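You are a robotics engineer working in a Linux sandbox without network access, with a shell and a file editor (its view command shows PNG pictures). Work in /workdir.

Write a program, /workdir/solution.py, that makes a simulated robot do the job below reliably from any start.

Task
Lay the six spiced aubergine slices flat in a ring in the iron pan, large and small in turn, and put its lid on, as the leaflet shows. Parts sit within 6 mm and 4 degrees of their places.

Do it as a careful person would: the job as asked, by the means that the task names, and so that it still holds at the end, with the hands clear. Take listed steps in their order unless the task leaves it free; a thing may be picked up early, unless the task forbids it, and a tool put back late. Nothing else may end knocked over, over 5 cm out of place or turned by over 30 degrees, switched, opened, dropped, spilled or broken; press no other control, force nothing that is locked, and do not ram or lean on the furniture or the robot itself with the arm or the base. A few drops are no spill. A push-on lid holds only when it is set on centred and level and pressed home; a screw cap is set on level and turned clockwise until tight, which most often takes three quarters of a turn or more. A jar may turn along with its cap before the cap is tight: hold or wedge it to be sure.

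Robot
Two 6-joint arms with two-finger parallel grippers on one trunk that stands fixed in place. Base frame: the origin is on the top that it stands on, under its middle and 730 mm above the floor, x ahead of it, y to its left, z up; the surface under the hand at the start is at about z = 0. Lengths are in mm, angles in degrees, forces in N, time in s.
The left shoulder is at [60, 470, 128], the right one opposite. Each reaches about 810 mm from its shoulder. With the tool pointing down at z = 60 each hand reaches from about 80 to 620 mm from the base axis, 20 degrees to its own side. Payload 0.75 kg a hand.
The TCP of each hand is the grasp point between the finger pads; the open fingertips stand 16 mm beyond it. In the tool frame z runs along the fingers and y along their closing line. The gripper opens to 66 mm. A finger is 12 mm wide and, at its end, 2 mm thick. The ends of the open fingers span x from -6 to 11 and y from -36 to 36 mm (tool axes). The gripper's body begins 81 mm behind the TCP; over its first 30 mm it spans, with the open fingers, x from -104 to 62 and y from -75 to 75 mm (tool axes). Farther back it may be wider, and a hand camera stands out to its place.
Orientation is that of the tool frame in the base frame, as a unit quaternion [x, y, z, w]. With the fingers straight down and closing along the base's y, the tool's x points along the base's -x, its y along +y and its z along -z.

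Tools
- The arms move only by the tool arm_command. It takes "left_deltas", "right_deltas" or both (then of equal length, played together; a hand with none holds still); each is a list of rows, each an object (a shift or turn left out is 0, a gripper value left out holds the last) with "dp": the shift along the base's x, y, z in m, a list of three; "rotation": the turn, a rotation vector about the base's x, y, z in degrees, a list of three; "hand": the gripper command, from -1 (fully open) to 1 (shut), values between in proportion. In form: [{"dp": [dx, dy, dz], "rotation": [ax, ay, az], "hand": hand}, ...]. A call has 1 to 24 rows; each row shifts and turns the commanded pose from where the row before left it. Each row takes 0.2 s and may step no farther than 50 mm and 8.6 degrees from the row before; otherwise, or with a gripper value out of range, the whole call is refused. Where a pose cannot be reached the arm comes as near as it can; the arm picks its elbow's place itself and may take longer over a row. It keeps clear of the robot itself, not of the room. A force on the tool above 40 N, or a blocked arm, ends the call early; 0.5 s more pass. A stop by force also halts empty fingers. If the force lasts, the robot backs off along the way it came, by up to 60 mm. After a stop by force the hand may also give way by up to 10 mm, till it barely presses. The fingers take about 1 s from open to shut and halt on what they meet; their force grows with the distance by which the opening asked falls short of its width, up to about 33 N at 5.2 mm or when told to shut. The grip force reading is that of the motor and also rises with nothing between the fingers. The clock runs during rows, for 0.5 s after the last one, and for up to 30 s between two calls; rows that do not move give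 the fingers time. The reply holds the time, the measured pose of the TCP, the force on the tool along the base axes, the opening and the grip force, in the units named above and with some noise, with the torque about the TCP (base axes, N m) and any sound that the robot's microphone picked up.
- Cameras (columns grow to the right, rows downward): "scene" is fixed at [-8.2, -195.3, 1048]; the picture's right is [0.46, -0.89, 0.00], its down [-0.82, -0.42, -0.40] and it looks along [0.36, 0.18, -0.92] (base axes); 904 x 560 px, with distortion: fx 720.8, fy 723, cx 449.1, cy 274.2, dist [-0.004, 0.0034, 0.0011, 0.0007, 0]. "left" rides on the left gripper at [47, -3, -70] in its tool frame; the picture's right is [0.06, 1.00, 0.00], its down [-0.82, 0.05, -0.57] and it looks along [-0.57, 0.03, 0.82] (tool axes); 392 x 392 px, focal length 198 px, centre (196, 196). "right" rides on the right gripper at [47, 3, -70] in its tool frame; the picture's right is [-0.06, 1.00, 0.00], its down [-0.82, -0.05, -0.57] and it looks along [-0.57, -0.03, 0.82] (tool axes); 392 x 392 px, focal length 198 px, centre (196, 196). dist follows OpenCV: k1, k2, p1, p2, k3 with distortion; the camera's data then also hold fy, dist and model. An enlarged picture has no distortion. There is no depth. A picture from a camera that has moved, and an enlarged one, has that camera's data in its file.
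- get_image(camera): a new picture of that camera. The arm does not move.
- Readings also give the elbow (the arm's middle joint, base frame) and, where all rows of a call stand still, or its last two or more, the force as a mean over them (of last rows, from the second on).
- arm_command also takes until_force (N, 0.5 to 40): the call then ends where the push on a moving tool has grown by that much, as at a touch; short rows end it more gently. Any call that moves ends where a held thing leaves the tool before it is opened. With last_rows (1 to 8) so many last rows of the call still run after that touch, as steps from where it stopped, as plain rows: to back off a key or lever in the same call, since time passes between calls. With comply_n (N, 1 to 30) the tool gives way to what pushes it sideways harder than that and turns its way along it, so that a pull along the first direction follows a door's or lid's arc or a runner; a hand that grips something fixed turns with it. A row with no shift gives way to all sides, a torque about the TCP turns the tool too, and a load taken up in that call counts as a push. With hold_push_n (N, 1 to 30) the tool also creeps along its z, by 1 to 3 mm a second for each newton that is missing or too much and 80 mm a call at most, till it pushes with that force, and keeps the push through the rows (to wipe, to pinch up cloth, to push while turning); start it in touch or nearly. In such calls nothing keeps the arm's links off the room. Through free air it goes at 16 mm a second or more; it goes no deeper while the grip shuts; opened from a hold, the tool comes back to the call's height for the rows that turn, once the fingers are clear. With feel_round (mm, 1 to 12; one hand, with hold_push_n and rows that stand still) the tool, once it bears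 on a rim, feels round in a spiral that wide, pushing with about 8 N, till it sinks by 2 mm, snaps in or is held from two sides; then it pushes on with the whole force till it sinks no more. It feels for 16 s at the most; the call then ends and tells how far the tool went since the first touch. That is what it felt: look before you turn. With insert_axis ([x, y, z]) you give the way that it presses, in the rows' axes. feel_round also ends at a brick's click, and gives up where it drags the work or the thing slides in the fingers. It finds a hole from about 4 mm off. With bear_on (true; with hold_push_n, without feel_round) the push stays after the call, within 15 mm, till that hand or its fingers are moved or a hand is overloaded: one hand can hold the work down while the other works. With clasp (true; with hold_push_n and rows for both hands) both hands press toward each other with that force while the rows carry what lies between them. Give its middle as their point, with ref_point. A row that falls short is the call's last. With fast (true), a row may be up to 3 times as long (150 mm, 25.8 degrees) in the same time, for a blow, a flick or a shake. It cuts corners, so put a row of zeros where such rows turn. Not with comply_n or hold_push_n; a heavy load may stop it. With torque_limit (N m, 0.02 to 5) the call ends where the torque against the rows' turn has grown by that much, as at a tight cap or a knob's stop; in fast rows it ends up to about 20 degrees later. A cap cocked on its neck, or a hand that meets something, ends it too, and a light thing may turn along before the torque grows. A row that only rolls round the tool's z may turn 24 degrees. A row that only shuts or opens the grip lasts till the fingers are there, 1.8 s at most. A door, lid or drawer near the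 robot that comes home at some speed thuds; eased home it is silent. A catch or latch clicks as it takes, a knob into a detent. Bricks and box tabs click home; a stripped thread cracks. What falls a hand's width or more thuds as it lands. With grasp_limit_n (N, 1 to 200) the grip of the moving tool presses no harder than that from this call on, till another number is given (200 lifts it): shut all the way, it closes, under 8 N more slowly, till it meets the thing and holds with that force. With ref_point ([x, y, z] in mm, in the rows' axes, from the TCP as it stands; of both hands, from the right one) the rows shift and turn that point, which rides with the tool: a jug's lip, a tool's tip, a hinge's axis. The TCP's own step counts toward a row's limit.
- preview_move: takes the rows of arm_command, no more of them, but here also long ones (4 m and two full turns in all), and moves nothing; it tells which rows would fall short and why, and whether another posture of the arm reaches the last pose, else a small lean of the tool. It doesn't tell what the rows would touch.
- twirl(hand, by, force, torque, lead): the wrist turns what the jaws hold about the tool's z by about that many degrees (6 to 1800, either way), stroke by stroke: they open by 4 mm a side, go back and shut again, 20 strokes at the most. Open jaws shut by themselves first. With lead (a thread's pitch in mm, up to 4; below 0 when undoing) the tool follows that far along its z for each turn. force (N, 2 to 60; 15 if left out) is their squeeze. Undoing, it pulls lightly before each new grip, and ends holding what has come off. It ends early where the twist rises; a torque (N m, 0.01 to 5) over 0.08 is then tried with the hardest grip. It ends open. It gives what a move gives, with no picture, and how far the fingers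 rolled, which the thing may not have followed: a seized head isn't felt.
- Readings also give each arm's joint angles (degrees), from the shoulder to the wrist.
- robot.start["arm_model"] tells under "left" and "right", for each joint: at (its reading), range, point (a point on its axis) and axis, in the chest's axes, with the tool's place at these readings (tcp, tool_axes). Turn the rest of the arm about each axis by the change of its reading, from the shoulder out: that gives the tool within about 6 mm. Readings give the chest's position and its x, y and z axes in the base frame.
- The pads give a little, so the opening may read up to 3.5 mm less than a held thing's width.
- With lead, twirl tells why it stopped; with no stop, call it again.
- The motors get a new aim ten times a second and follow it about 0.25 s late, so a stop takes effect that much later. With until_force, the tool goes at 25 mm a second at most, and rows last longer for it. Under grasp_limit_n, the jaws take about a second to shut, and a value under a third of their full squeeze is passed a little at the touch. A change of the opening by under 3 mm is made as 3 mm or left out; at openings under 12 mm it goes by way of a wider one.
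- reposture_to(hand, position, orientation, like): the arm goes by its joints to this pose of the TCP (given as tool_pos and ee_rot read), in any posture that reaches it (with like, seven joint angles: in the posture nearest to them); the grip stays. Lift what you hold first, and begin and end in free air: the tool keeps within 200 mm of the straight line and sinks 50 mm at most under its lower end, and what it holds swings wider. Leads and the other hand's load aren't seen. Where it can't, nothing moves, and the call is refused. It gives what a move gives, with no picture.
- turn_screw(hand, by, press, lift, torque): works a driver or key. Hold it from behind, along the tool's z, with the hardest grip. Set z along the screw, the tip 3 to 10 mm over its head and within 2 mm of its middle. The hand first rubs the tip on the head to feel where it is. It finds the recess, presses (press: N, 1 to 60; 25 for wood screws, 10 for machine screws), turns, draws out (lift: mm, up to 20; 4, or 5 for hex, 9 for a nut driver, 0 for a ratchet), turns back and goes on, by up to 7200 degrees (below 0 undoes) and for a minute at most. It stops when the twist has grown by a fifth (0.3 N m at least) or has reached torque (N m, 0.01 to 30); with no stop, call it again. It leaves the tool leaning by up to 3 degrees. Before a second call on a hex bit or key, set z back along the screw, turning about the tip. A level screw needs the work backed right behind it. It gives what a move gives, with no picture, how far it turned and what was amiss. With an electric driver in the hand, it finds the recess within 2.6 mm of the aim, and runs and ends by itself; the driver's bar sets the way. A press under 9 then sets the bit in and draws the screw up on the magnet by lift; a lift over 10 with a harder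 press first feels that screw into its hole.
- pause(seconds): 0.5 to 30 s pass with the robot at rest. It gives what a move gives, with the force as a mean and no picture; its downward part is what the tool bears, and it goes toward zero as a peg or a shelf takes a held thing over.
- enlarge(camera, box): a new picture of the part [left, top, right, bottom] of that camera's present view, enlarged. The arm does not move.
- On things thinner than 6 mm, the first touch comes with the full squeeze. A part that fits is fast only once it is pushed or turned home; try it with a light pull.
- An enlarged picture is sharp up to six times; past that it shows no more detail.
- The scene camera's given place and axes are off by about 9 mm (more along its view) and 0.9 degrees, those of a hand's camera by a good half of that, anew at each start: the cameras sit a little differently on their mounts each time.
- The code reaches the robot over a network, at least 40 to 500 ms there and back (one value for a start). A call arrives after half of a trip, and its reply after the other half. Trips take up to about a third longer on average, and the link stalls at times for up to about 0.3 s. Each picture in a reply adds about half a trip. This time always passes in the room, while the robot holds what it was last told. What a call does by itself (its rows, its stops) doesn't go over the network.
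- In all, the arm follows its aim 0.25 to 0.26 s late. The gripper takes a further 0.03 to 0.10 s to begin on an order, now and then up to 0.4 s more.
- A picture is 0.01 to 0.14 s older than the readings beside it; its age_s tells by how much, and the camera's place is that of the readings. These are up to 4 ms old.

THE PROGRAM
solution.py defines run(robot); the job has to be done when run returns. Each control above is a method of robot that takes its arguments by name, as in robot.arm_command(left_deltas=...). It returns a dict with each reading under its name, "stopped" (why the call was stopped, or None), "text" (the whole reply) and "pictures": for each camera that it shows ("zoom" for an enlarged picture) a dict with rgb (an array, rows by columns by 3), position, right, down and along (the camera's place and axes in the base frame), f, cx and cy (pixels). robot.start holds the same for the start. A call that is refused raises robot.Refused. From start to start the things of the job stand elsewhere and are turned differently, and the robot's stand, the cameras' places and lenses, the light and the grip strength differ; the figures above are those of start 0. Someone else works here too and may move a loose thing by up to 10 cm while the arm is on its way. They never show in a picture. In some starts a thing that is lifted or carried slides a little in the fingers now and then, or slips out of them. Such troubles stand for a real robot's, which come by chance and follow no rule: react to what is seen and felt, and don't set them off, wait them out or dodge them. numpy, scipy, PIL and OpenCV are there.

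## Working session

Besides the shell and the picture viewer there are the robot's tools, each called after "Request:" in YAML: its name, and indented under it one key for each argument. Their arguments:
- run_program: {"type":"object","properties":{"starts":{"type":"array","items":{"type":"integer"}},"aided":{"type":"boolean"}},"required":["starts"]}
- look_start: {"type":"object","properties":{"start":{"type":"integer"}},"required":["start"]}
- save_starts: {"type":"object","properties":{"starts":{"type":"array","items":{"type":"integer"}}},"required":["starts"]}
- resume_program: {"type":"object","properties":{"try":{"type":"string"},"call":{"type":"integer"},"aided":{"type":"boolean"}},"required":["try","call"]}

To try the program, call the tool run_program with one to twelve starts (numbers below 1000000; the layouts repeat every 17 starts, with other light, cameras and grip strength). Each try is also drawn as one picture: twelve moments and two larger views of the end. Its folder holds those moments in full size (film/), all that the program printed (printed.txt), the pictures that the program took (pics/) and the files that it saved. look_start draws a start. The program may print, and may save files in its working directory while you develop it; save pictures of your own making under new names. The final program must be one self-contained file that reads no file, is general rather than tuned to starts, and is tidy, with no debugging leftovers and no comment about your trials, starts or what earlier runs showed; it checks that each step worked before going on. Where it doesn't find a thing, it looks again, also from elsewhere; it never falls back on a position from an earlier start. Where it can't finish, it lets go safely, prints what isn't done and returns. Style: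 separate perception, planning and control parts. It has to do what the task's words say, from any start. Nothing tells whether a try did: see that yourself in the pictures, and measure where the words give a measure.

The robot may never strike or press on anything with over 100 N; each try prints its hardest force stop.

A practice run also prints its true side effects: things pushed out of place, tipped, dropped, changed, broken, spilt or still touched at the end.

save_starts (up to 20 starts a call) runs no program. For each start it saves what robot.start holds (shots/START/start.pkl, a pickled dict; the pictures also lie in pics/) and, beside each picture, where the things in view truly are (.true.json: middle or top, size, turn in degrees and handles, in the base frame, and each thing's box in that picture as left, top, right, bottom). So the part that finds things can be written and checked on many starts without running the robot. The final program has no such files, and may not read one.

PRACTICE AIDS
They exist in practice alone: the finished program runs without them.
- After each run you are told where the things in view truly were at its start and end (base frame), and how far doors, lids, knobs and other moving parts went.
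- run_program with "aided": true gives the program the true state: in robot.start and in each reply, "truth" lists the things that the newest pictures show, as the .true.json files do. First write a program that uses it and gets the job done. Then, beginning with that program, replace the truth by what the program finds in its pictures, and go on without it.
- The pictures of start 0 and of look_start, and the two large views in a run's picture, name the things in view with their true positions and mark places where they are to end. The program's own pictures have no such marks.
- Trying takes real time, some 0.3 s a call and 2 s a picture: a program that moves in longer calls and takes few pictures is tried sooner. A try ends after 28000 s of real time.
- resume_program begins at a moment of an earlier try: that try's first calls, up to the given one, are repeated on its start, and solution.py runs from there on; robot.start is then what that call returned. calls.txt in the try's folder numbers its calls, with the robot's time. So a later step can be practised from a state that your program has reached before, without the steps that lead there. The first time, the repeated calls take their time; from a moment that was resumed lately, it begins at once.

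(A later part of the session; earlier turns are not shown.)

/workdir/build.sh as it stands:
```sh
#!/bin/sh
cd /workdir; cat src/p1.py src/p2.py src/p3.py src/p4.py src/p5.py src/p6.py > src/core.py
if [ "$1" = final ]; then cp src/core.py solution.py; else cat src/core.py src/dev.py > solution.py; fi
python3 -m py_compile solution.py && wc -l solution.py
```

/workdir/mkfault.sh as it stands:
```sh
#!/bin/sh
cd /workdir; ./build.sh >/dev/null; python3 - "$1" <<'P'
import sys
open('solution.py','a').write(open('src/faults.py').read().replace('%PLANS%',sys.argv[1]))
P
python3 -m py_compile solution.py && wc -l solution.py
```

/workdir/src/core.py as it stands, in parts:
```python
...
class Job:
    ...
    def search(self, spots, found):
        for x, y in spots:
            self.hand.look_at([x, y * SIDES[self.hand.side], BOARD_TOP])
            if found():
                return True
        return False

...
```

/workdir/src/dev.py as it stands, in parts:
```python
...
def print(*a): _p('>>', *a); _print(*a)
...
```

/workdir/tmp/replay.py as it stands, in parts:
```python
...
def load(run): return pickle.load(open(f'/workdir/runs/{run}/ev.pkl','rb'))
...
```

View /workdir/tmp/a.png

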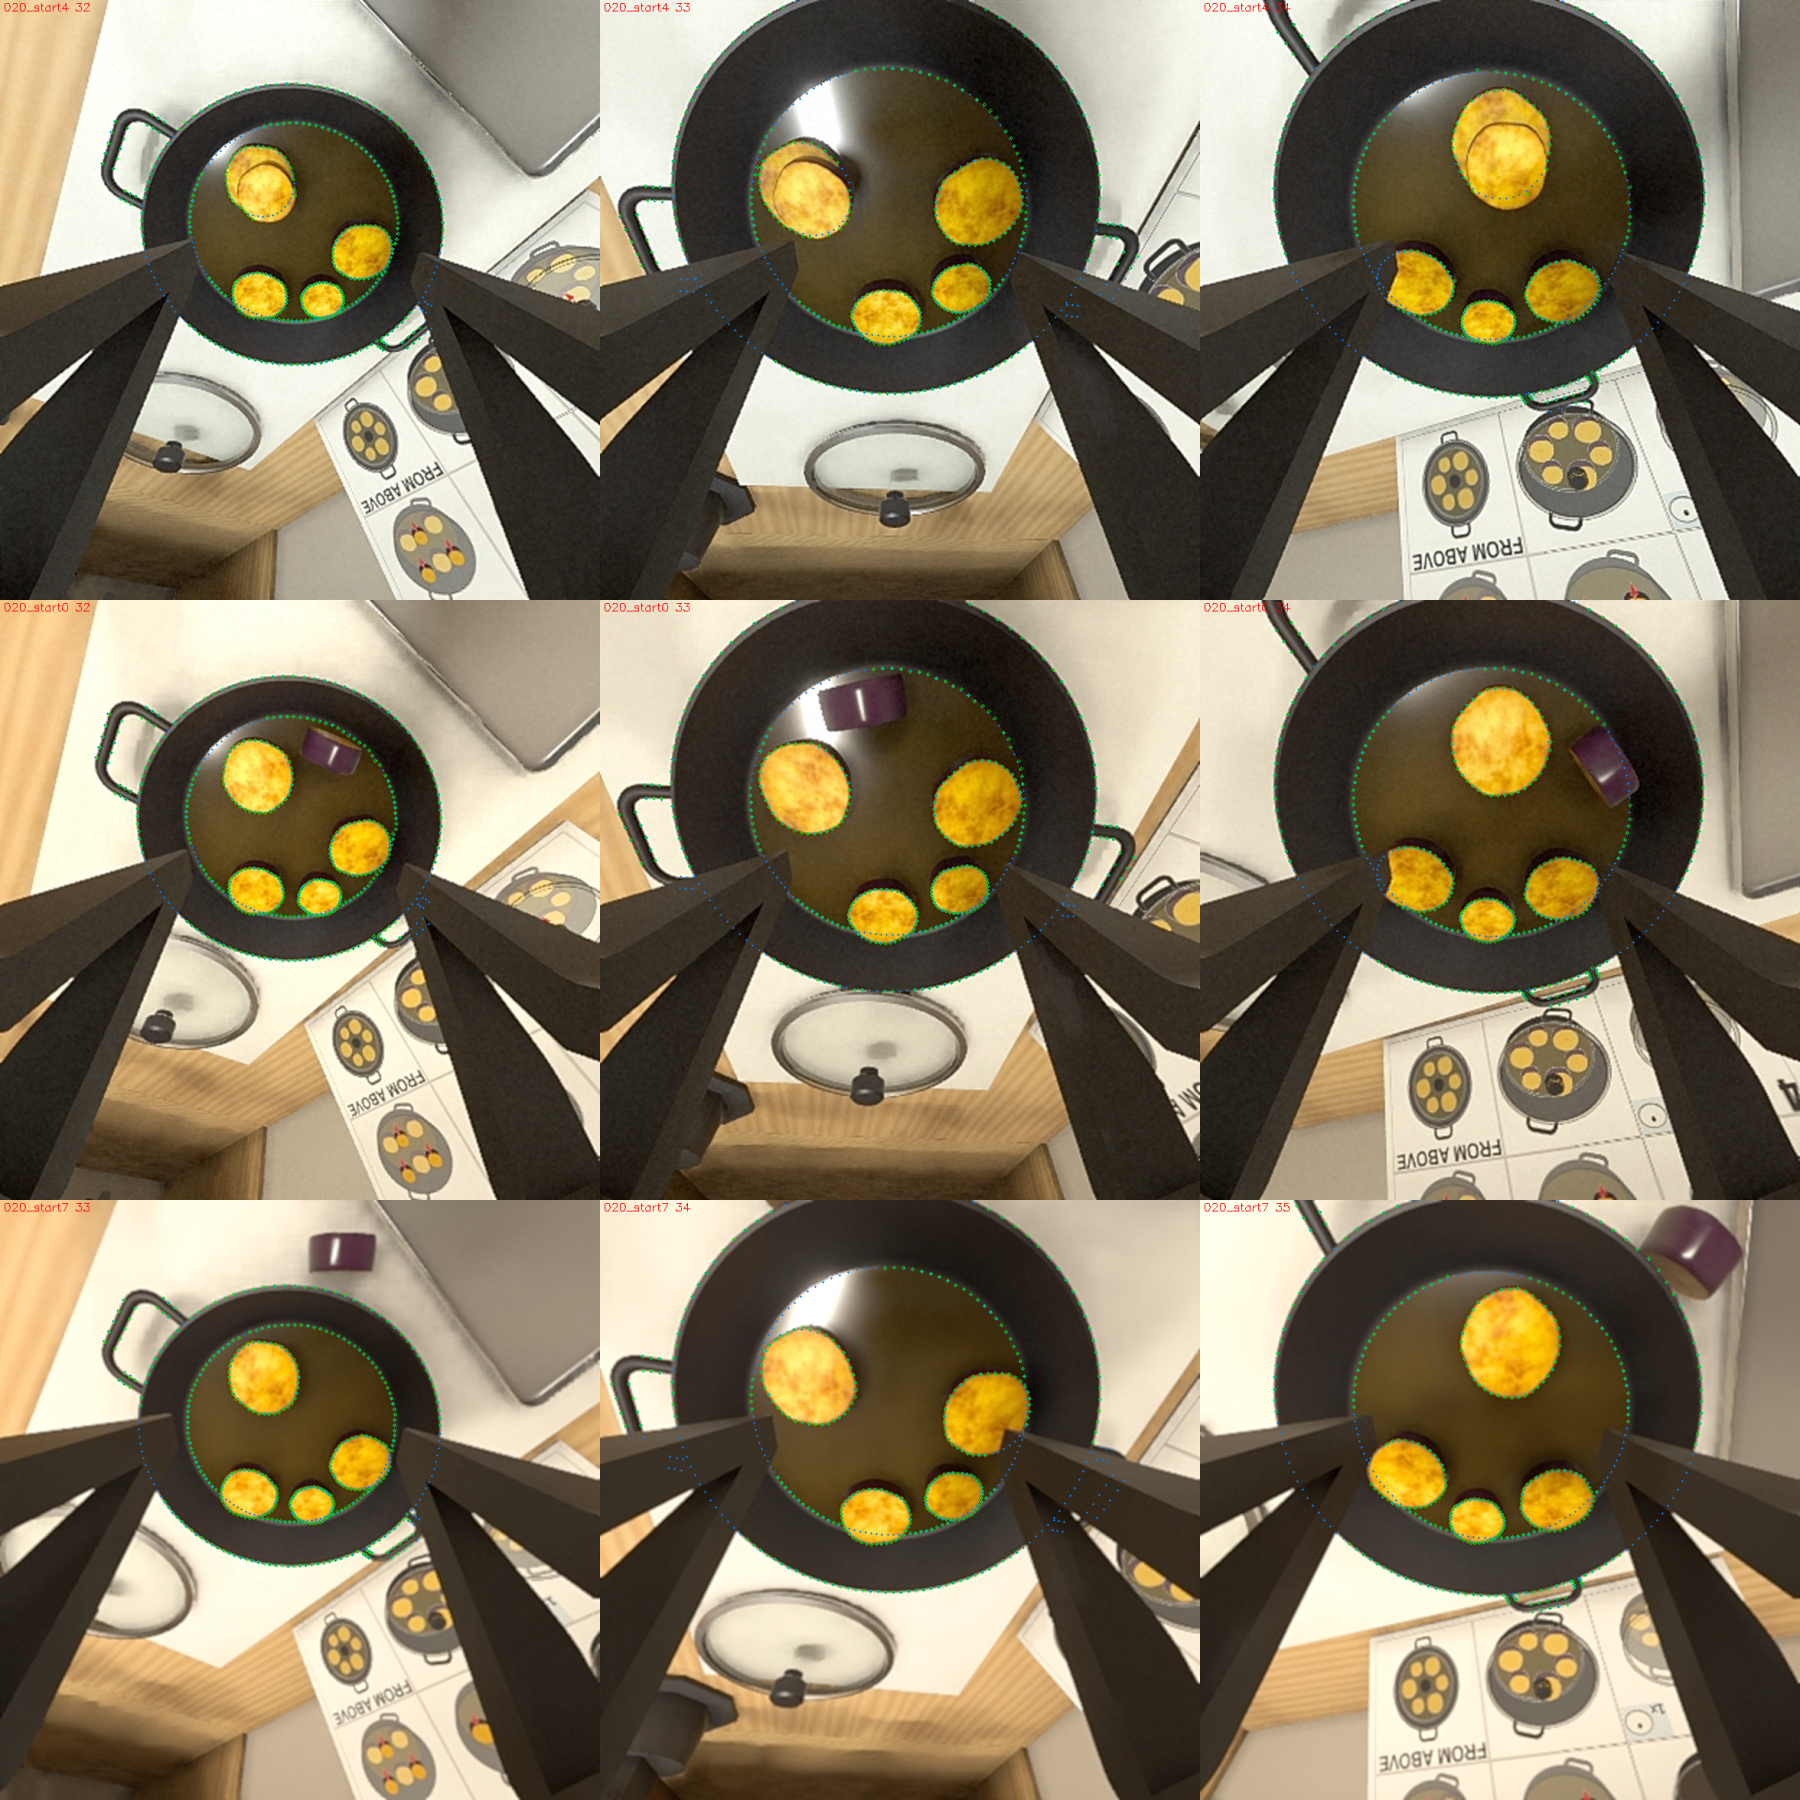

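```bash
cd /workdir/runs; python3 - <<'P'
import glob,re,numpy as np
np.set_printoptions(suppress=True,precision=1,linewidth=200)
A=[]
for f in sorted(glob.glob('01[1-9]*/dev.txt')+glob.glob('02*/dev.txt')):
    cur=None; seq=[]
    for l in list(open(f))+['TAKE x']:
        if l.startswith('TAKE'):
            if cur in('lar','sma') and seq: A.append((f.split('/')[0],cur,np.array(seq)))
            cur=l.split()[1]; seq=[]
        m=re.search(r'held \[(.*?)\] \[(.*?)\]',l)
        if m: seq.append(list(map(float,(m.group(1)+' '+m.group(2)).split())))
L=np.array([a[2][-1] for a in A]); print(len(A)); print(np.percentile(L,[0,1,5,50,95,99,100],axis=0))
for a in A:
    v=a[2][-1]
    if abs(v[0]-3)>5 or abs(v[2]-12)>3 or np.hypot(*v[3:])>5: print(a[0],a[1],a[2][0],v)
P
grep -l "left the tool" */dev.txt | while read f; do echo $f; grep -B4 "left the tool" $f | grep -v '>>' | cut -c1-170 | tail -4; done | tail -50
```

```text
341
[[ -1.3  -1.    5.9 -15.5 -14.6]
 [ -0.3  -0.9   8.9  -2.5  -2.9]
 [  0.8  -0.6  10.1  -1.1  -1.8]
 [  2.5   0.   11.5  -0.4  -0.5]
 [  4.6   0.8  14.1   1.1   0.4]
 [  7.5   1.1  17.4   3.8   1.8]
 [ 13.6   1.3  23.1  26.8  12.3]]
014_start101 lar [ 3.3 -0.3 22.2  0.6 -0. ] [ 2.8  0.1 23.1 -0.  -0.3]
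014_start11 lar [ 3.4 -0.2 17.  -0.3 -0.2] [ 3.2 -0.3 17.6 -0.6 -0.7]
016_start11 lar [ 4.  -0.7 15.8  0.6  0.2] [ 3.2 -0.2 17.1 -0.1 -0.3]
016_start13 lar [ 9.8 -0.5 15.3  0.5 -0.2] [ 9.8 -0.5 15.7  0.5 -0.6]
016_start2 lar [ 3.  -0.6 14.5  1.1  0.5] [ 2.5 -0.2 15.4  0.5  0.1]
017_start0 lar [ 8.3  1.  13.2  0.6 -1.2] [ 8.5  1.  12.6  1.1 -0.9]
017_start3 lar [ 1.8  0.8  6.7 -2.6  0.1] [ 2.   0.8  6.2 -2.6  0.4]
017_start3 lar [ 4.6  1.8 10.3  6.3  0.3] [ 4.6  1.3  9.1  5.7 -0.2]
017_start3 lar [ 5.1 -0.3  7.9 -1.2 -0.6] [ 5.9 -0.4  5.9  0.3  0.9]
019_start3 lar [ 3.5 -0.1 11.7 -0.3  0.1] [ 4.5  0.  19.6 -0.7 -0.4]
019_start3 lar [ 1.8 -0.5 16.9  2.8 -2.1] [ 1.5 -0.4 17.2  2.6 -1.9]
020_start4 lar [  3.5   0.5  10.5 -15.8  12.2] [  3.5   0.5  10.5 -15.5  12.3]
020_start5 lar [  1.1   0.4   8.9   4.6 -14.3] [  1.2   0.3   8.7   4.6 -14.6]
020_start5 sma [-0.2 -1.3  9.5 20.9 -0.1] [-0.9 -0.3 11.2 21.2 -0.9]
020_start7 lar [ 2.2 -0.4  9.2  1.1 -0.4] [ 2.2 -0.5  8.9  1.2 -0.5]
020_start7 lar [  3.8   0.4  11.2 -15.4  11.4] [  3.9   0.4  11.2 -15.3  11.8]
020_start8 lar [-1.1  0.3 10.4 -8.9 -2.4] [-1.3  0.3 10.6 -8.9 -3. ]
020_start8 sma [ 2.2 -0.9 10.8 27.1  0.2] [ 2.1 -0.9 10.8 26.8 -0.1]
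022_start310 lar [ 6.5 -0.5 14.2  1.9  0.7] [13.6 -0.9 14.9  1.5 -0.1]
022_start310 lar [ 6.  -0.5 17.  -0.   0.4] [ 5.8 -0.4 17.5 -0.2 -0. ]
022_start310 lar [ 3.8 -0.4 14.8  0.1 -0. ] [ 3.7 -0.4 15.2 -0.  -0.3]
014_start13/dev.txt
  !! 176 stopped in row 7 (right hand): the held thing left the tool; the commanded pose is now the measured one
    move 49>11.5
  width 0.0
  EST [2.1, 0.6, 2.1, 1.9, 0.6, 0.4] pan [ 348.8    2.5 -182.1] lid [  40.3 -315.3  -47.9] [-0.1 -0. ]
016_start11/dev.txt
  !! 159 stopped in row 8 (right hand): the held thing left the tool; the commanded pose is now the measured one
    move 44>1.6
  width 0.0
  EST [2.5, 2.3, 0.9, 1.2, 0.7, 1.0] pan [362.4  -4.4 -93.8] lid [ -64.8 -340.4  -41.8] [-0.3  0.8]
017_start0/dev.txt
  !! 178 stopped in row 7 (left hand): the held thing left the tool; the commanded pose is now the measured one
    move 47>6.6
  width 34.8
  EST [1.0, 99.0, 99.0, 63.6, 99.0, 65.0] pan [348.4  24.  -88.3]
021_start9/dev.txt
  width 39.4
  !! 195 stopped in row 7 (right hand): the held thing left the tool; the commanded pose is now the measured one
    move 245>91.1
  EST [2.1, 1.7, 0.8, 2.2, 0.6, 0.8] pan [341.1 -24.6 -90.1] lid [ -47.2 -233.3  -22. ] [10.7 -2. ]
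022_start304/dev.txt
  !! 162 stopped in row 8 (right hand): the held thing left the tool; the commanded pose is now the measured one
    move 49>5.7
  width 0.9
  EST [2.3, 2.8, 1.1, 3.7, 1.2, 1.2] pan [356.5   0.7 -89.6] lid [ -25.1 -319.3  -43. ] [-0.5  0.5]
```

```bash
cd /workdir; ./mkfault.sh "{('lay','Lid',0):('drop',(0.8,1.0))}"
```

```text
1873 solution.py
```

Request:
run_program:
  starts: [320,321,322,323,324,325,326,327]
  aided: true

```text
start 320: the program ran to its end; ended at 359 s after 211 calls; force stops 0; side effects: none; picture: runs/023_start320/film.png
truly, at the start (base frame, mm): iron pan middle [356.0, 0.0, 37.0], turned -90.0 degrees; large spiced slice middle [263.0, 297.0, 25.0], turned -90.0 degrees; small spiced slice middle [263.0, 213.0, 25.0], turned -20.0 degrees; large spiced slice middle [351.0, 213.0, 25.0], turned 50.0 degrees; small spiced slice middle [439.0, 297.0, 25.0], turned 120.0 degrees; large spiced slice middle [439.0, 213.0, 25.0], turned -170.0 degrees; small spiced slice middle [351.0, 297.0, 25.0], turned -100.0 degrees; domed pan lid middle [325.0, -369.0, 43.0], turned 65.0 degrees; slice tray middle [351.0, 255.0, 18.0], turned -90.0 degrees; red towel middle [271.0, 478.0, 25.0], its own corners [[364.0, 406.0, 1.0], [257.0, 498.0, 1.0], [221.0, 412.0, 1.0], [352.0, 522.0, 1.0]], 21% lying open
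truly, at the end (base frame, mm): iron pan middle [356.0, 0.0, 37.0], turned -90.0 degrees; large spiced slice middle [411.0, 32.0, 25.0], turned -41.0 degrees; small spiced slice middle [299.0, -32.0, 25.0], turned -24.0 degrees; large spiced slice middle [356.0, -64.0, 25.0], turned 35.0 degrees; small spiced slice middle [355.0, 65.0, 25.0], turned 136.0 degrees; large spiced slice middle [302.0, 32.0, 25.0], turned 147.0 degrees; small spiced slice middle [411.0, -30.0, 25.0], turned -166.0 degrees; domed pan lid middle [356.0, 0.0, 87.0], turned 122.0 degrees; red towel middle [271.0, 478.0, 25.0], its own corners [[364.0, 406.0, 1.0], [257.0, 498.0, 1.0], [221.0, 412.0, 1.0], [352.0, 522.0, 1.0]], 21% lying open; slice tray middle [351.0, 255.0, 18.0], turned -90.0 degrees; white styling board middle [351.0, -20.0, 6.0], turned -90.0 degrees
FAULT drop Lid 0.84
Trouble: fake slip
Done.
TRUE [0.  0.4 1.4 2.  1.4 1.6] (array([0., 0., 0.]), 0)
takes 8 warn 0   EST [0.9, 1.2, 1.6, 1.8, 2.1, 2.1] pan [364.    7.  -90.1] lid [-0.4  0.4  0.1] [0. 0.]

start 321: the program ran to its end; ended at 1859 s after 949 calls; force stops 0; side effects: none; picture: runs/023_start321/film.png
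truly, at the start (base frame, mm): iron pan middle [356.0, 0.0, 37.0], turned -90.0 degrees; large spiced slice middle [263.0, 297.0, 25.0], turned -90.0 degrees; small spiced slice middle [263.0, 213.0, 25.0], turned -20.0 degrees; large spiced slice middle [351.0, 213.0, 25.0], turned 50.0 degrees; small spiced slice middle [439.0, 297.0, 25.0], turned 120.0 degrees; large spiced slice middle [439.0, 213.0, 25.0], turned -170.0 degrees; small spiced slice middle [351.0, 297.0, 25.0], turned -100.0 degrees; domed pan lid middle [327.0, -319.0, 43.0], turned -153.0 degrees; white styling board middle [351.0, -20.0, 6.0], turned -90.0 degrees; red towel middle [271.0, 478.0, 25.0], its own corners [[364.0, 406.0, 1.0], [257.0, 498.0, 1.0], [221.0, 412.0, 1.0], [352.0, 522.0, 1.0]], 21% lying open; slice tray middle [351.0, 255.0, 18.0], turned -90.0 degrees; pan leaflet middle [648.0, -7.0, 133.0], turned -89.0 degrees
truly, at the end (base frame, mm): iron pan middle [356.0, 0.0, 37.0], turned -90.0 degrees; large spiced slice middle [357.0, -64.0, 25.0], turned 28.0 degrees; domed pan lid middle [344.0, -86.0, 82.0], turned -128.0 degrees; red towel middle [271.0, 478.0, 25.0], its own corners [[364.0, 406.0, 1.0], [257.0, 498.0, 1.0], [221.0, 412.0, 1.0], [352.0, 522.0, 1.0]], 21% lying open; slice tray middle [351.0, 255.0, 18.0], turned -90.0 degrees
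Trouble: the pan is not where it was
FAULT drop Lid 1.0
Trouble: fake slip
Trouble: the lid is not to be seen
Trouble: the lid is not to be seen
Trouble: the lid is not to be seen
Trouble: the lid is not to be seen
Trouble: the lid is not to be seen
Trouble: the lid is not to be seen
Trouble: the lid is not to be seen
Trouble: the lid is not to be seen
Trouble: the lid is not to be seen
Trouble: the lid is not to be seen
Trouble: the lid is not to be seen
Not done: the lid
TRUE [ 1.   1.7  0.4  1.9  2.  99. ] (array([-12., -86.,  -5.]), 22)
takes 7 warn 0   EST [0.6, 0.9, 1.1, 2.7, 0.9, 1.1] pan [358.7   2.4 -89.7]

start 322: the program ran to its end; ended at 371 s after 209 calls; force stops 0; side effects: none; picture: runs/023_start322/film.png
truly, at the start (base frame, mm): iron pan middle [356.0, 0.0, 37.0], turned -90.0 degrees; large spiced slice middle [263.0, 297.0, 25.0], turned -90.0 degrees; small spiced slice middle [263.0, 213.0, 25.0], turned -20.0 degrees; large spiced slice middle [351.0, 213.0, 25.0], turned 50.0 degrees; small spiced slice middle [439.0, 297.0, 25.0], turned 120.0 degrees; large spiced slice middle [439.0, 213.0, 25.0], turned -170.0 degrees; small spiced slice middle [351.0, 297.0, 25.0], turned -100.0 degrees; domed pan lid middle [324.0, -349.0, 43.0], turned -38.0 degrees; slice tray middle [351.0, 255.0, 18.0], turned -90.0 degrees; red towel middle [271.0, 478.0, 25.0], its own corners [[364.0, 406.0, 1.0], [257.0, 498.0, 1.0], [221.0, 412.0, 1.0], [352.0, 522.0, 1.0]], 21% lying open
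truly, at the end (base frame, mm): iron pan middle [356.0, 0.0, 37.0], turned -90.0 degrees; large spiced slice middle [410.0, 32.0, 25.0], turned -57.0 degrees; small spiced slice middle [412.0, -31.0, 25.0], turned -67.0 degrees; large spiced slice middle [356.0, -64.0, 25.0], turned 30.0 degrees; small spiced slice middle [354.0, 63.0, 25.0], turned -173.0 degrees; large spiced slice middle [299.0, 31.0, 25.0], turned -152.0 degrees; small spiced slice middle [300.0, -33.0, 25.0], turned -129.0 degrees; domed pan lid middle [356.0, -1.0, 87.0], turned 0.0 degrees; red towel middle [271.0, 478.0, 25.0], its own corners [[364.0, 406.0, 1.0], [257.0, 498.0, 1.0], [221.0, 412.0, 1.0], [352.0, 522.0, 1.0]], 21% lying open; slice tray middle [351.0, 255.0, 18.0], turned -90.0 degrees; white styling board middle [351.0, -20.0, 6.0], turned -90.0 degrees
FAULT drop Lid 0.88
Trouble: fake slip
Done.
TRUE [0.  1.4 1.9 1.2 2.2 1.2] (array([ 0., -1.,  0.]), 0)
takes 8 warn 0   EST [0.3, 1.2, 1.7, 1.6, 2.2, 1.0] pan [360.9 -11.8 -91.2] lid [0.5 0.1 0.1] [0. 0.]

start 323: the program ran to its end; ended at 383 s after 190 calls; force stops 0; side effects: none; picture: runs/023_start323/film.png
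truly, at the start (base frame, mm): iron pan middle [343.0, 22.0, 37.0], turned -88.0 degrees; large spiced slice middle [242.0, 316.0, 25.0], turned -88.0 degrees; small spiced slice middle [244.0, 233.0, 25.0], turned -18.0 degrees; large spiced slice middle [332.0, 235.0, 25.0], turned 52.0 degrees; small spiced slice middle [418.0, 322.0, 25.0], turned 122.0 degrees; large spiced slice middle [420.0, 237.0, 25.0], turned -168.0 degrees; small spiced slice middle [330.0, 319.0, 25.0], turned -98.0 degrees; domed pan lid middle [349.0, -279.0, 43.0], turned -162.0 degrees; red towel middle [271.0, 478.0, 25.0], its own corners [[364.0, 406.0, 1.0], [257.0, 498.0, 1.0], [221.0, 412.0, 1.0], [352.0, 522.0, 1.0]], 21% lying open; slice tray middle [331.0, 277.0, 18.0], turned -88.0 degrees
truly, at the end (base frame, mm): iron pan middle [343.0, 22.0, 37.0], turned -88.0 degrees; large spiced slice middle [398.0, 57.0, 25.0], turned -40.0 degrees; small spiced slice middle [288.0, -12.0, 25.0], turned -21.0 degrees; large spiced slice middle [345.0, -41.0, 25.0], turned 31.0 degrees; small spiced slice middle [341.0, 86.0, 25.0], turned 118.0 degrees; large spiced slice middle [287.0, 53.0, 25.0], turned 133.0 degrees; small spiced slice middle [400.0, -7.0, 25.0], turned -170.0 degrees; domed pan lid middle [341.0, 23.0, 87.0], turned -118.0 degrees; red towel middle [271.0, 478.0, 25.0], its own corners [[364.0, 406.0, 1.0], [257.0, 498.0, 1.0], [221.0, 412.0, 1.0], [352.0, 522.0, 1.0]], 21% lying open; slice tray middle [331.0, 277.0, 18.0], turned -88.0 degrees
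FAULT drop Lid 0.83
Trouble: fake slip
Done.
TRUE [1.  1.3 1.1 1.2 0.2 0.7] (array([-2.,  1.,  0.]), 0)
takes 8 warn 0   EST [1.0, 2.4, 1.8, 2.2, 1.0, 0.8] pan [349.   22.2 -88.5] lid [-1.7  0.6 -0.1] [0. 0.]

start 324: the program ran to its end; ended at 378 s after 216 calls; force stops 0; side effects: none; picture: runs/023_start324/film.png
truly, at the start (base frame, mm): iron pan middle [347.0, 11.0, 37.0], turned -89.0 degrees; large spiced slice middle [250.0, 306.0, 25.0], turned -89.0 degrees; small spiced slice middle [251.0, 222.0, 25.0], turned -19.0 degrees; large spiced slice middle [339.0, 224.0, 25.0], turned 51.0 degrees; small spiced slice middle [425.0, 309.0, 25.0], turned 121.0 degrees; large spiced slice middle [427.0, 225.0, 25.0], turned -169.0 degrees; small spiced slice middle [338.0, 307.0, 25.0], turned -99.0 degrees; domed pan lid middle [255.0, -269.0, 43.0], turned -7.0 degrees; slice tray middle [338.0, 265.0, 18.0], turned -89.0 degrees; red towel middle [271.0, 478.0, 25.0], its own corners [[364.0, 406.0, 1.0], [257.0, 498.0, 1.0], [221.0, 412.0, 1.0], [352.0, 522.0, 1.0]], 21% lying open; white styling board middle [343.0, -9.0, 6.0], turned -89.0 degrees
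truly, at the end (base frame, mm): iron pan middle [347.0, 11.0, 37.0], turned -89.0 degrees; large spiced slice middle [402.0, 44.0, 25.0], turned -40.0 degrees; small spiced slice middle [292.0, -21.0, 25.0], turned -22.0 degrees; large spiced slice middle [349.0, -53.0, 25.0], turned 30.0 degrees; small spiced slice middle [345.0, 74.0, 25.0], turned 121.0 degrees; large spiced slice middle [290.0, 42.0, 25.0], turned -167.0 degrees; small spiced slice middle [405.0, -19.0, 25.0], turned -164.0 degrees; domed pan lid middle [347.0, 10.0, 87.0], turned 13.0 degrees; red towel middle [271.0, 478.0, 25.0], its own corners [[364.0, 406.0, 1.0], [257.0, 498.0, 1.0], [221.0, 412.0, 1.0], [352.0, 522.0, 1.0]], 21% lying open; slice tray middle [338.0, 265.0, 18.0], turned -89.0 degrees; white styling board middle [343.0, -9.0, 6.0], turned -89.0 degrees
Trouble: the pan is not where it was
FAULT drop Lid 0.86
Trouble: fake slip
Done.
TRUE [0.9 0.1 1.  2.3 1.3 1. ] (array([ 0., -1.,  0.]), 0)
takes 8 warn 0   EST [0.3, 0.8, 1.8, 2.7, 1.7, 1.6] pan [349.8  13.9 -88.8] lid [ 0.4 -0.4 -0. ] [0. 0.]

start 325: the program ran to its end; ended at 381 s after 214 calls; force stops 0; side effects: none; picture: runs/023_start325/film.png
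truly, at the start (base frame, mm): iron pan middle [349.0, 14.0, 37.0], turned -90.0 degrees; large spiced slice middle [256.0, 311.0, 25.0], turned -90.0 degrees; small spiced slice middle [257.0, 227.0, 25.0], turned -20.0 degrees; large spiced slice middle [345.0, 228.0, 25.0], turned 50.0 degrees; small spiced slice middle [432.0, 311.0, 25.0], turned 120.0 degrees; large spiced slice middle [432.0, 227.0, 25.0], turned -170.0 degrees; small spiced slice middle [344.0, 311.0, 25.0], turned -100.0 degrees; domed pan lid middle [349.0, -352.0, 43.0], turned 66.0 degrees; red towel middle [271.0, 478.0, 25.0], its own corners [[364.0, 406.0, 1.0], [257.0, 498.0, 1.0], [221.0, 412.0, 1.0], [352.0, 522.0, 1.0]], 21% lying open; slice tray middle [344.0, 269.0, 18.0], turned -90.0 degrees
truly, at the end (base frame, mm): iron pan middle [349.0, 14.0, 37.0], turned -90.0 degrees; large spiced slice middle [404.0, 48.0, 25.0], turned -43.0 degrees; small spiced slice middle [405.0, -18.0, 25.0], turned -66.0 degrees; large spiced slice middle [350.0, -52.0, 25.0], turned 28.0 degrees; small spiced slice middle [347.0, 79.0, 25.0], turned 174.0 degrees; large spiced slice middle [294.0, 47.0, 25.0], turned -160.0 degrees; small spiced slice middle [296.0, -19.0, 25.0], turned 166.0 degrees; domed pan lid middle [349.0, 16.0, 87.0], turned 123.0 degrees; red towel middle [271.0, 478.0, 25.0], its own corners [[364.0, 406.0, 1.0], [257.0, 498.0, 1.0], [221.0, 412.0, 1.0], [352.0, 522.0, 1.0]], 21% lying open; slice tray middle [344.0, 269.0, 18.0], turned -90.0 degrees; white styling board middle [344.0, -6.0, 6.0], turned -90.0 degrees
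FAULT drop Lid 0.89
Trouble: fake slip
Done.
TRUE [2.2 2.  1.1 0.6 2.2 2.6] (array([0., 2., 0.]), 0)
takes 8 warn 0   EST [2.7, 2.3, 1.4, 0.2, 2.8, 1.8] pan [353.8  11.3 -90.8] lid [-0.4  1.7 -0.1] [0. 0.]

start 326: the program ran to its end; ended at 837 s after 461 calls; force stops 0; side effects: none; picture: runs/023_start326/film.png
truly, at the start (base frame, mm): iron pan middle [334.0, 21.0, 37.0], turned -93.0 degrees; large spiced slice middle [254.0, 322.0, 25.0], turned -93.0 degrees; small spiced slice middle [251.0, 238.0, 25.0], turned -23.0 degrees; large spiced slice middle [339.0, 234.0, 25.0], turned 47.0 degrees; small spiced slice middle [430.0, 314.0, 25.0], turned 117.0 degrees; large spiced slice middle [426.0, 230.0, 25.0], turned -173.0 degrees; small spiced slice middle [342.0, 318.0, 25.0], turned -103.0 degrees; domed pan lid middle [286.0, -314.0, 43.0], turned 90.0 degrees; slice tray middle [340.0, 276.0, 18.0], turned -93.0 degrees; red towel middle [271.0, 478.0, 25.0], its own corners [[364.0, 406.0, 1.0], [257.0, 498.0, 1.0], [221.0, 412.0, 1.0], [352.0, 522.0, 1.0]], 21% lying open
truly, at the end (base frame, mm): iron pan middle [334.0, 21.0, 37.0], turned -93.0 degrees; large spiced slice middle [280.0, 55.0, 25.0], turned -117.0 degrees; small spiced slice middle [390.0, -14.0, 25.0], turned -68.0 degrees; large spiced slice middle [330.0, -43.0, 25.0], turned 25.0 degrees; small spiced slice middle [336.0, 85.0, 25.0], turned 100.0 degrees; large spiced slice middle [388.0, 52.0, 25.0], turned -152.0 degrees; small spiced slice middle [277.0, -8.0, 25.0], turned -136.0 degrees; domed pan lid middle [334.0, 20.0, 87.0], turned 126.0 degrees; red towel middle [271.0, 478.0, 25.0], its own corners [[364.0, 406.0, 1.0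], [257.0, 498.0, 1.0], [221.0, 412.0, 1.0], [352.0, 522.0, 1.0]], 21% lying open; slice tray middle [340.0, 276.0, 18.0], turned -93.0 degrees
FAULT drop Lid 0.98
Trouble: fake slip
Trouble: the lid is not to be seen
Trouble: the lid is not to be seen
Trouble: the lid is not to be seen
Done.
TRUE [0.7 3.6 0.9 2.3 1.4 0.1] (array([ 0., -1.,  0.]), 0)
takes 8 warn 0   EST [1.0, 2.9, 0.4, 2.3, 1.1, 0.4] pan [333.9  19.  -92.8] lid [ 0.4 -0.7  0.1] [0. 0.]

start 327: the program ran to its end; ended at 406 s after 201 calls; force stops 0; side effects: none; picture: runs/023_start327/film.png
truly, at the start (base frame, mm): iron pan middle [356.0, 0.0, 37.0], turned -90.0 degrees; large spiced slice middle [263.0, 297.0, 25.0], turned -90.0 degrees; small spiced slice middle [263.0, 213.0, 25.0], turned -20.0 degrees; large spiced slice middle [351.0, 213.0, 25.0], turned 50.0 degrees; small spiced slice middle [439.0, 297.0, 25.0], turned 120.0 degrees; large spiced slice middle [439.0, 213.0, 25.0], turned -170.0 degrees; small spiced slice middle [351.0, 297.0, 25.0], turned -100.0 degrees; domed pan lid middle [387.0, -355.0, 43.0], turned -91.0 degrees; white styling board middle [351.0, -20.0, 6.0], turned -90.0 degrees; slice tray middle [351.0, 255.0, 18.0], turned -90.0 degrees; red towel middle [271.0, 478.0, 25.0], its own corners [[364.0, 406.0, 1.0], [257.0, 498.0, 1.0], [221.0, 412.0, 1.0], [351.0, 523.0, 1.0]], 21% lying open; pan leaflet middle [646.0, -20.0, 133.0], turned -90.0 degrees
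truly, at the end (base frame, mm): iron pan middle [356.0, 0.0, 37.0], turned -90.0 degrees; large spiced slice middle [410.0, 31.0, 25.0], turned -50.0 degrees; small spiced slice middle [355.0, 64.0, 25.0], turned 18.0 degrees; large spiced slice middle [357.0, -65.0, 25.0], turned 25.0 degrees; small spiced slice middle [413.0, -31.0, 25.0], turned 39.0 degrees; large spiced slice middle [301.0, 31.0, 25.0], turned 137.0 degrees; small spiced slice middle [300.0, -32.0, 25.0], turned -134.0 degrees; domed pan lid middle [357.0, 0.0, 87.0], turned -37.0 degrees; red towel middle [271.0, 478.0, 25.0], its own corners [[364.0, 406.0, 1.0], [257.0, 498.0, 1.0], [221.0, 412.0, 1.0], [351.0, 523.0, 1.0]], 21% lying open; slice tray middle [351.0, 255.0, 18.0], turned -90.0 degrees; white styling board middle [351.0, -20.0, 6.0], turned -90.0 degrees
FAULT drop Lid 0.88
Trouble: fake slip
Done.
TRUE [1.4 1.7 1.1 1.9 1.  0.6] (array([1., 0., 0.]), 0)
takes 8 warn 0   EST [1.7, 0.7, 0.4, 1.9, 1.4, 0.9] pan [350.2   5.7 -89. ] lid [ 0.5  0.7 -0.1] [-0.  0.]
```

```bash
cd /workdir/runs; for r in 321 324; do grep -B9 -A3 'not where' 023_start$r/dev.txt | cut -c1-190; echo; done; for r in 321 326; do grep -A14 'fake slip' 023_start$r/dev.txt | grep pic| cut -c1-190; done; cd ../tmp; python3 - <<'P'
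from replay import *
for run in ('023_start321','023_start326'):
    k=-1; last=None
    for e in load(run):
        if e[0]=='observe':
            k+=1
            t=[t for t in e[6] or [] if 'lid' in t['name']]
            if t and k>36:
                v=(tuple(np.round(t[0]['centre'])),t[0].get('tilt'))
                if v!=last: print(run,k,v)
                last=v
P
```

```text
  pic 4 t=33 l [345.8 214.4 106.9] d [-0.3 -0.4 -0.7] n=6 Pan:0.30/0.84 lar:0.72/1.00 lar:1.00/1.00 sma:0.45/0.94 sma:0.62/1.00
    move 31>1.8 2>3.0 3>2.2 2>2.1 2>1.0
  pic 5 t=41 l [347.4 214.1  59.7] d [-0.3  0.2 -0.3] n=6 lar:1.00/1.00
    move 15>1.9 2>1.0
    move 43>2.2
  width 54.2
    move 280>4.2
  pic 6 t=54 l [350.7 -65.   99.2] d [ 0.3 -0.6  0.8] n=6 lar:0.65/1.00 held [ 2.5  0.1 12.3] [ 0.4 -0.3]
  EST [99.0, 99.0, 99.0, 99.0, 99.0, 99.0] pan [353.7   0.1 -89.7]
>> Trouble: the pan is not where it was
    move 3>1.9
    move 430>5.4
    move 5>1.6

  pic 4 t=25 l [340.3 227.7 104.3] d [-0.7 -0.4 -0.5] n=6 Pan:0.30/0.84 lar:0.55/1.00 lar:1.00/1.00 sma:0.68/1.00 sma:0.42/1.00 sma:1.00/1.00
    move 30>1.1
  pic 5 t=27 l [339.9 228.6  57.7] d [-0.2 -0.4 -0.5] n=6 lar:0.50/1.00 lar:1.00/1.00 sma:0.47/0.95 sma:0.33/1.00
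    move 14>0.5
    move 43>1.2
  width 53.9
    move 277>5.0
  pic 6 t=38 l [348.9 -48.7  95.8] d [ 0.5 -0.4  0.9] n=6 lar:0.65/1.00 held [ 1.2  0.2 11.1] [ 0.9 -0.1]
  EST [99.0, 99.0, 99.0, 99.0, 99.0, 99.0] pan [348.6  14.8 -88.6]
>> Trouble: the pan is not where it was
    move 4>1.4
    move 410>5.4
    move 434>8.9

  pic 48 t=371 r [322.7 -63.2 224.1] d [-0.4  1.   0.7] n=6 lar:0.82/0.73 lar:1.00/0.68 lar:1.00/1.00 sma:1.00/0.78 sma:1.00/1.00 sma:1.00/1.00
  pic 49 t=374 r [312.9 -97.8 223.8] d [-0.5 -1.   0.6] n=6 Pan:0.77/0.79 lar:0.68/0.93 lar:1.00/1.00 sma:1.00/1.00 sma:1.00/1.00 sma:1.00/1.00
  pic 50 t=378 r [318.2 -22.9 160.3] d [-0.3  1.2 -0.6] n=6 Pan:0.65/0.66 lar:1.00/1.00 lar:1.00/0.97 sma:0.72/0.66 sma:1.00/0.93 sma:1.00/1.00
  pic 51 t=383 r [361.4 -46.5 162.5] d [ 0.8 -1.  -0.1] n=6 Pan:0.65/0.71 lar:0.70/0.96 lar:1.00/0.70 lar:1.00/1.00 sma:1.00/1.00 sma:1.00/0.97 sma:1.00/1.00
  pic 52 t=388 r [ 285.9 -327.4  229.3] d [-0.6 -0.1 -0.5] n=6 sma:0.45/0.94
  pic 53 t=391 r [ 267.8 -350.3  233.2] d [ 0.2 -0.   0.1] n=6 sma:0.47/0.95
  pic 54 t=394 r [ 369.  -263.   222.1] d [ 0.4  0.1 -0.1] n=6 Pan:0.19/0.79 sma:0.68/0.96
  pic 44 t=283 r [300.7 -39.4 218.7] d [-0.8  1.2  1.4] n=6 Pan:0.79/0.76 lar:1.00/1.00 lar:0.93/0.95 sma:1.00/1.00 sma:1.00/1.00
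  pic 45 t=286 r [302.   -4.5 152.1] d [ 0.1  0.7 -0.7] n=6 Pan:0.64/0.66 lar:1.00/1.00 lar:1.00/0.90 sma:1.00/1.00 sma:0.75/1.00 sma:0.70/0.71
  pic 46 t=292 r [335.8 -22.4 153.5] d [ 0.5 -0.9 -0. ] n=6 Pan:0.67/0.75 lar:0.78/1.00 lar:1.00/0.68 lar:0.70/0.93 sma:1.00/1.00 sma:1.00/1.00 sma:1.00/1.00
  pic 47 t=297 r [ 292.8 -322.   222.2] d [-0.6 -0.9  0.9] n=6 Pan:0.17/0.66
  pic 48 t=299 r [ 271.1 -343.9  224.3] d [ 0.   0.2 -0.1] n=6 
  pic 49 t=302 r [ 374.4 -257.5  213.2] d [0.4 0.2 0.3] n=6 lar:0.65/0.69 sma:0.38/0.87
  pic 50 t=305 r [ 219.6 -191.4  226. ] d [-0.4  0.2  0.1] n=6 Pan:0.82/0.81 lar:1.00/1.00 lar:1.00/0.72 lar:1.00/1.00 sma:1.00/1.00 sma:1.00/1.00
023_start321 37 ((np.float64(327.0), np.float64(-319.0), np.float64(43.0)), 0)
023_start321 48 ((np.float64(344.0), np.float64(-86.0), np.float64(82.0)), 22)
023_start326 37 ((np.float64(286.0), np.float64(-314.0), np.float64(43.0)), 0)
023_start326 44 ((np.float64(323.0), np.float64(-63.0), np.float64(83.0)), 22)
023_start326 182 ((np.float64(334.0), np.float64(21.0), np.float64(124.0)), 0)
023_start326 183 ((np.float64(334.0), np.float64(21.0), np.float64(108.0)), 0)
023_start326 184 ((np.float64(334.0), np.float64(20.0), np.float64(87.0)), 0)
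```

```bash
cd /workdir/tmp; python3 replay.py a.png 023_start321:6,48,49,50 023_start324:6 023_start326:44,45,46,50 && echo ok
```

```text
pic 6 l [350.7 -65.   99.2] n=6 lar:0.65/1.00 held [ 2.5  0.1 12.3] [ 0.4 -0.3]
pic 48 r [322.7 -63.5 225.2] n=6 Pan:0.82/0.73 lar:0.82/0.73 lar:1.00/0.68 lar:1.00/0.97 sma:1.00/0.80 sma:1.00/1.00 sma:1.00/1.00
pic 49 r [313.2 -97.7 224.3] n=6 Pan:0.81/0.81 lar:0.68/0.93 lar:1.00/1.00 sma:1.00/1.00 sma:1.00/1.00 sma:1.00/1.00
pic 50 r [318.3 -22.7 160.3] n=6 Pan:0.65/0.66 lar:1.00/1.00 lar:1.00/0.97 sma:0.72/0.66 sma:1.00/0.93 sma:1.00/1.00
pic 6 l [348.9 -48.7  95.8] n=6 lar:0.65/1.00 held [ 1.2  0.2 11.1] [ 0.9 -0.1]
pic 44 r [300.7 -39.5 218.9] n=6 Pan:0.77/0.78 lar:1.00/1.00 lar:0.93/0.95 sma:1.00/1.00 sma:1.00/1.00
pic 45 r [302.   -4.5 152.1] n=6 Pan:0.64/0.66 lar:1.00/1.00 lar:1.00/0.90 sma:1.00/1.00 sma:0.75/1.00 sma:0.70/0.71
pic 46 r [335.8 -22.4 153.5] n=6 Pan:0.67/0.75 lar:0.78/1.00 lar:1.00/0.68 lar:0.70/0.93 sma:1.00/1.00 sma:1.00/1.00 sma:1.00/1.00
pic 50 r [ 219.6 -191.4  226.1] n=6 Pan:0.82/0.80 lar:1.00/1.00 lar:1.00/0.72 lar:1.00/1.00 sma:1.00/1.00 sma:1.00/1.00
ok
```

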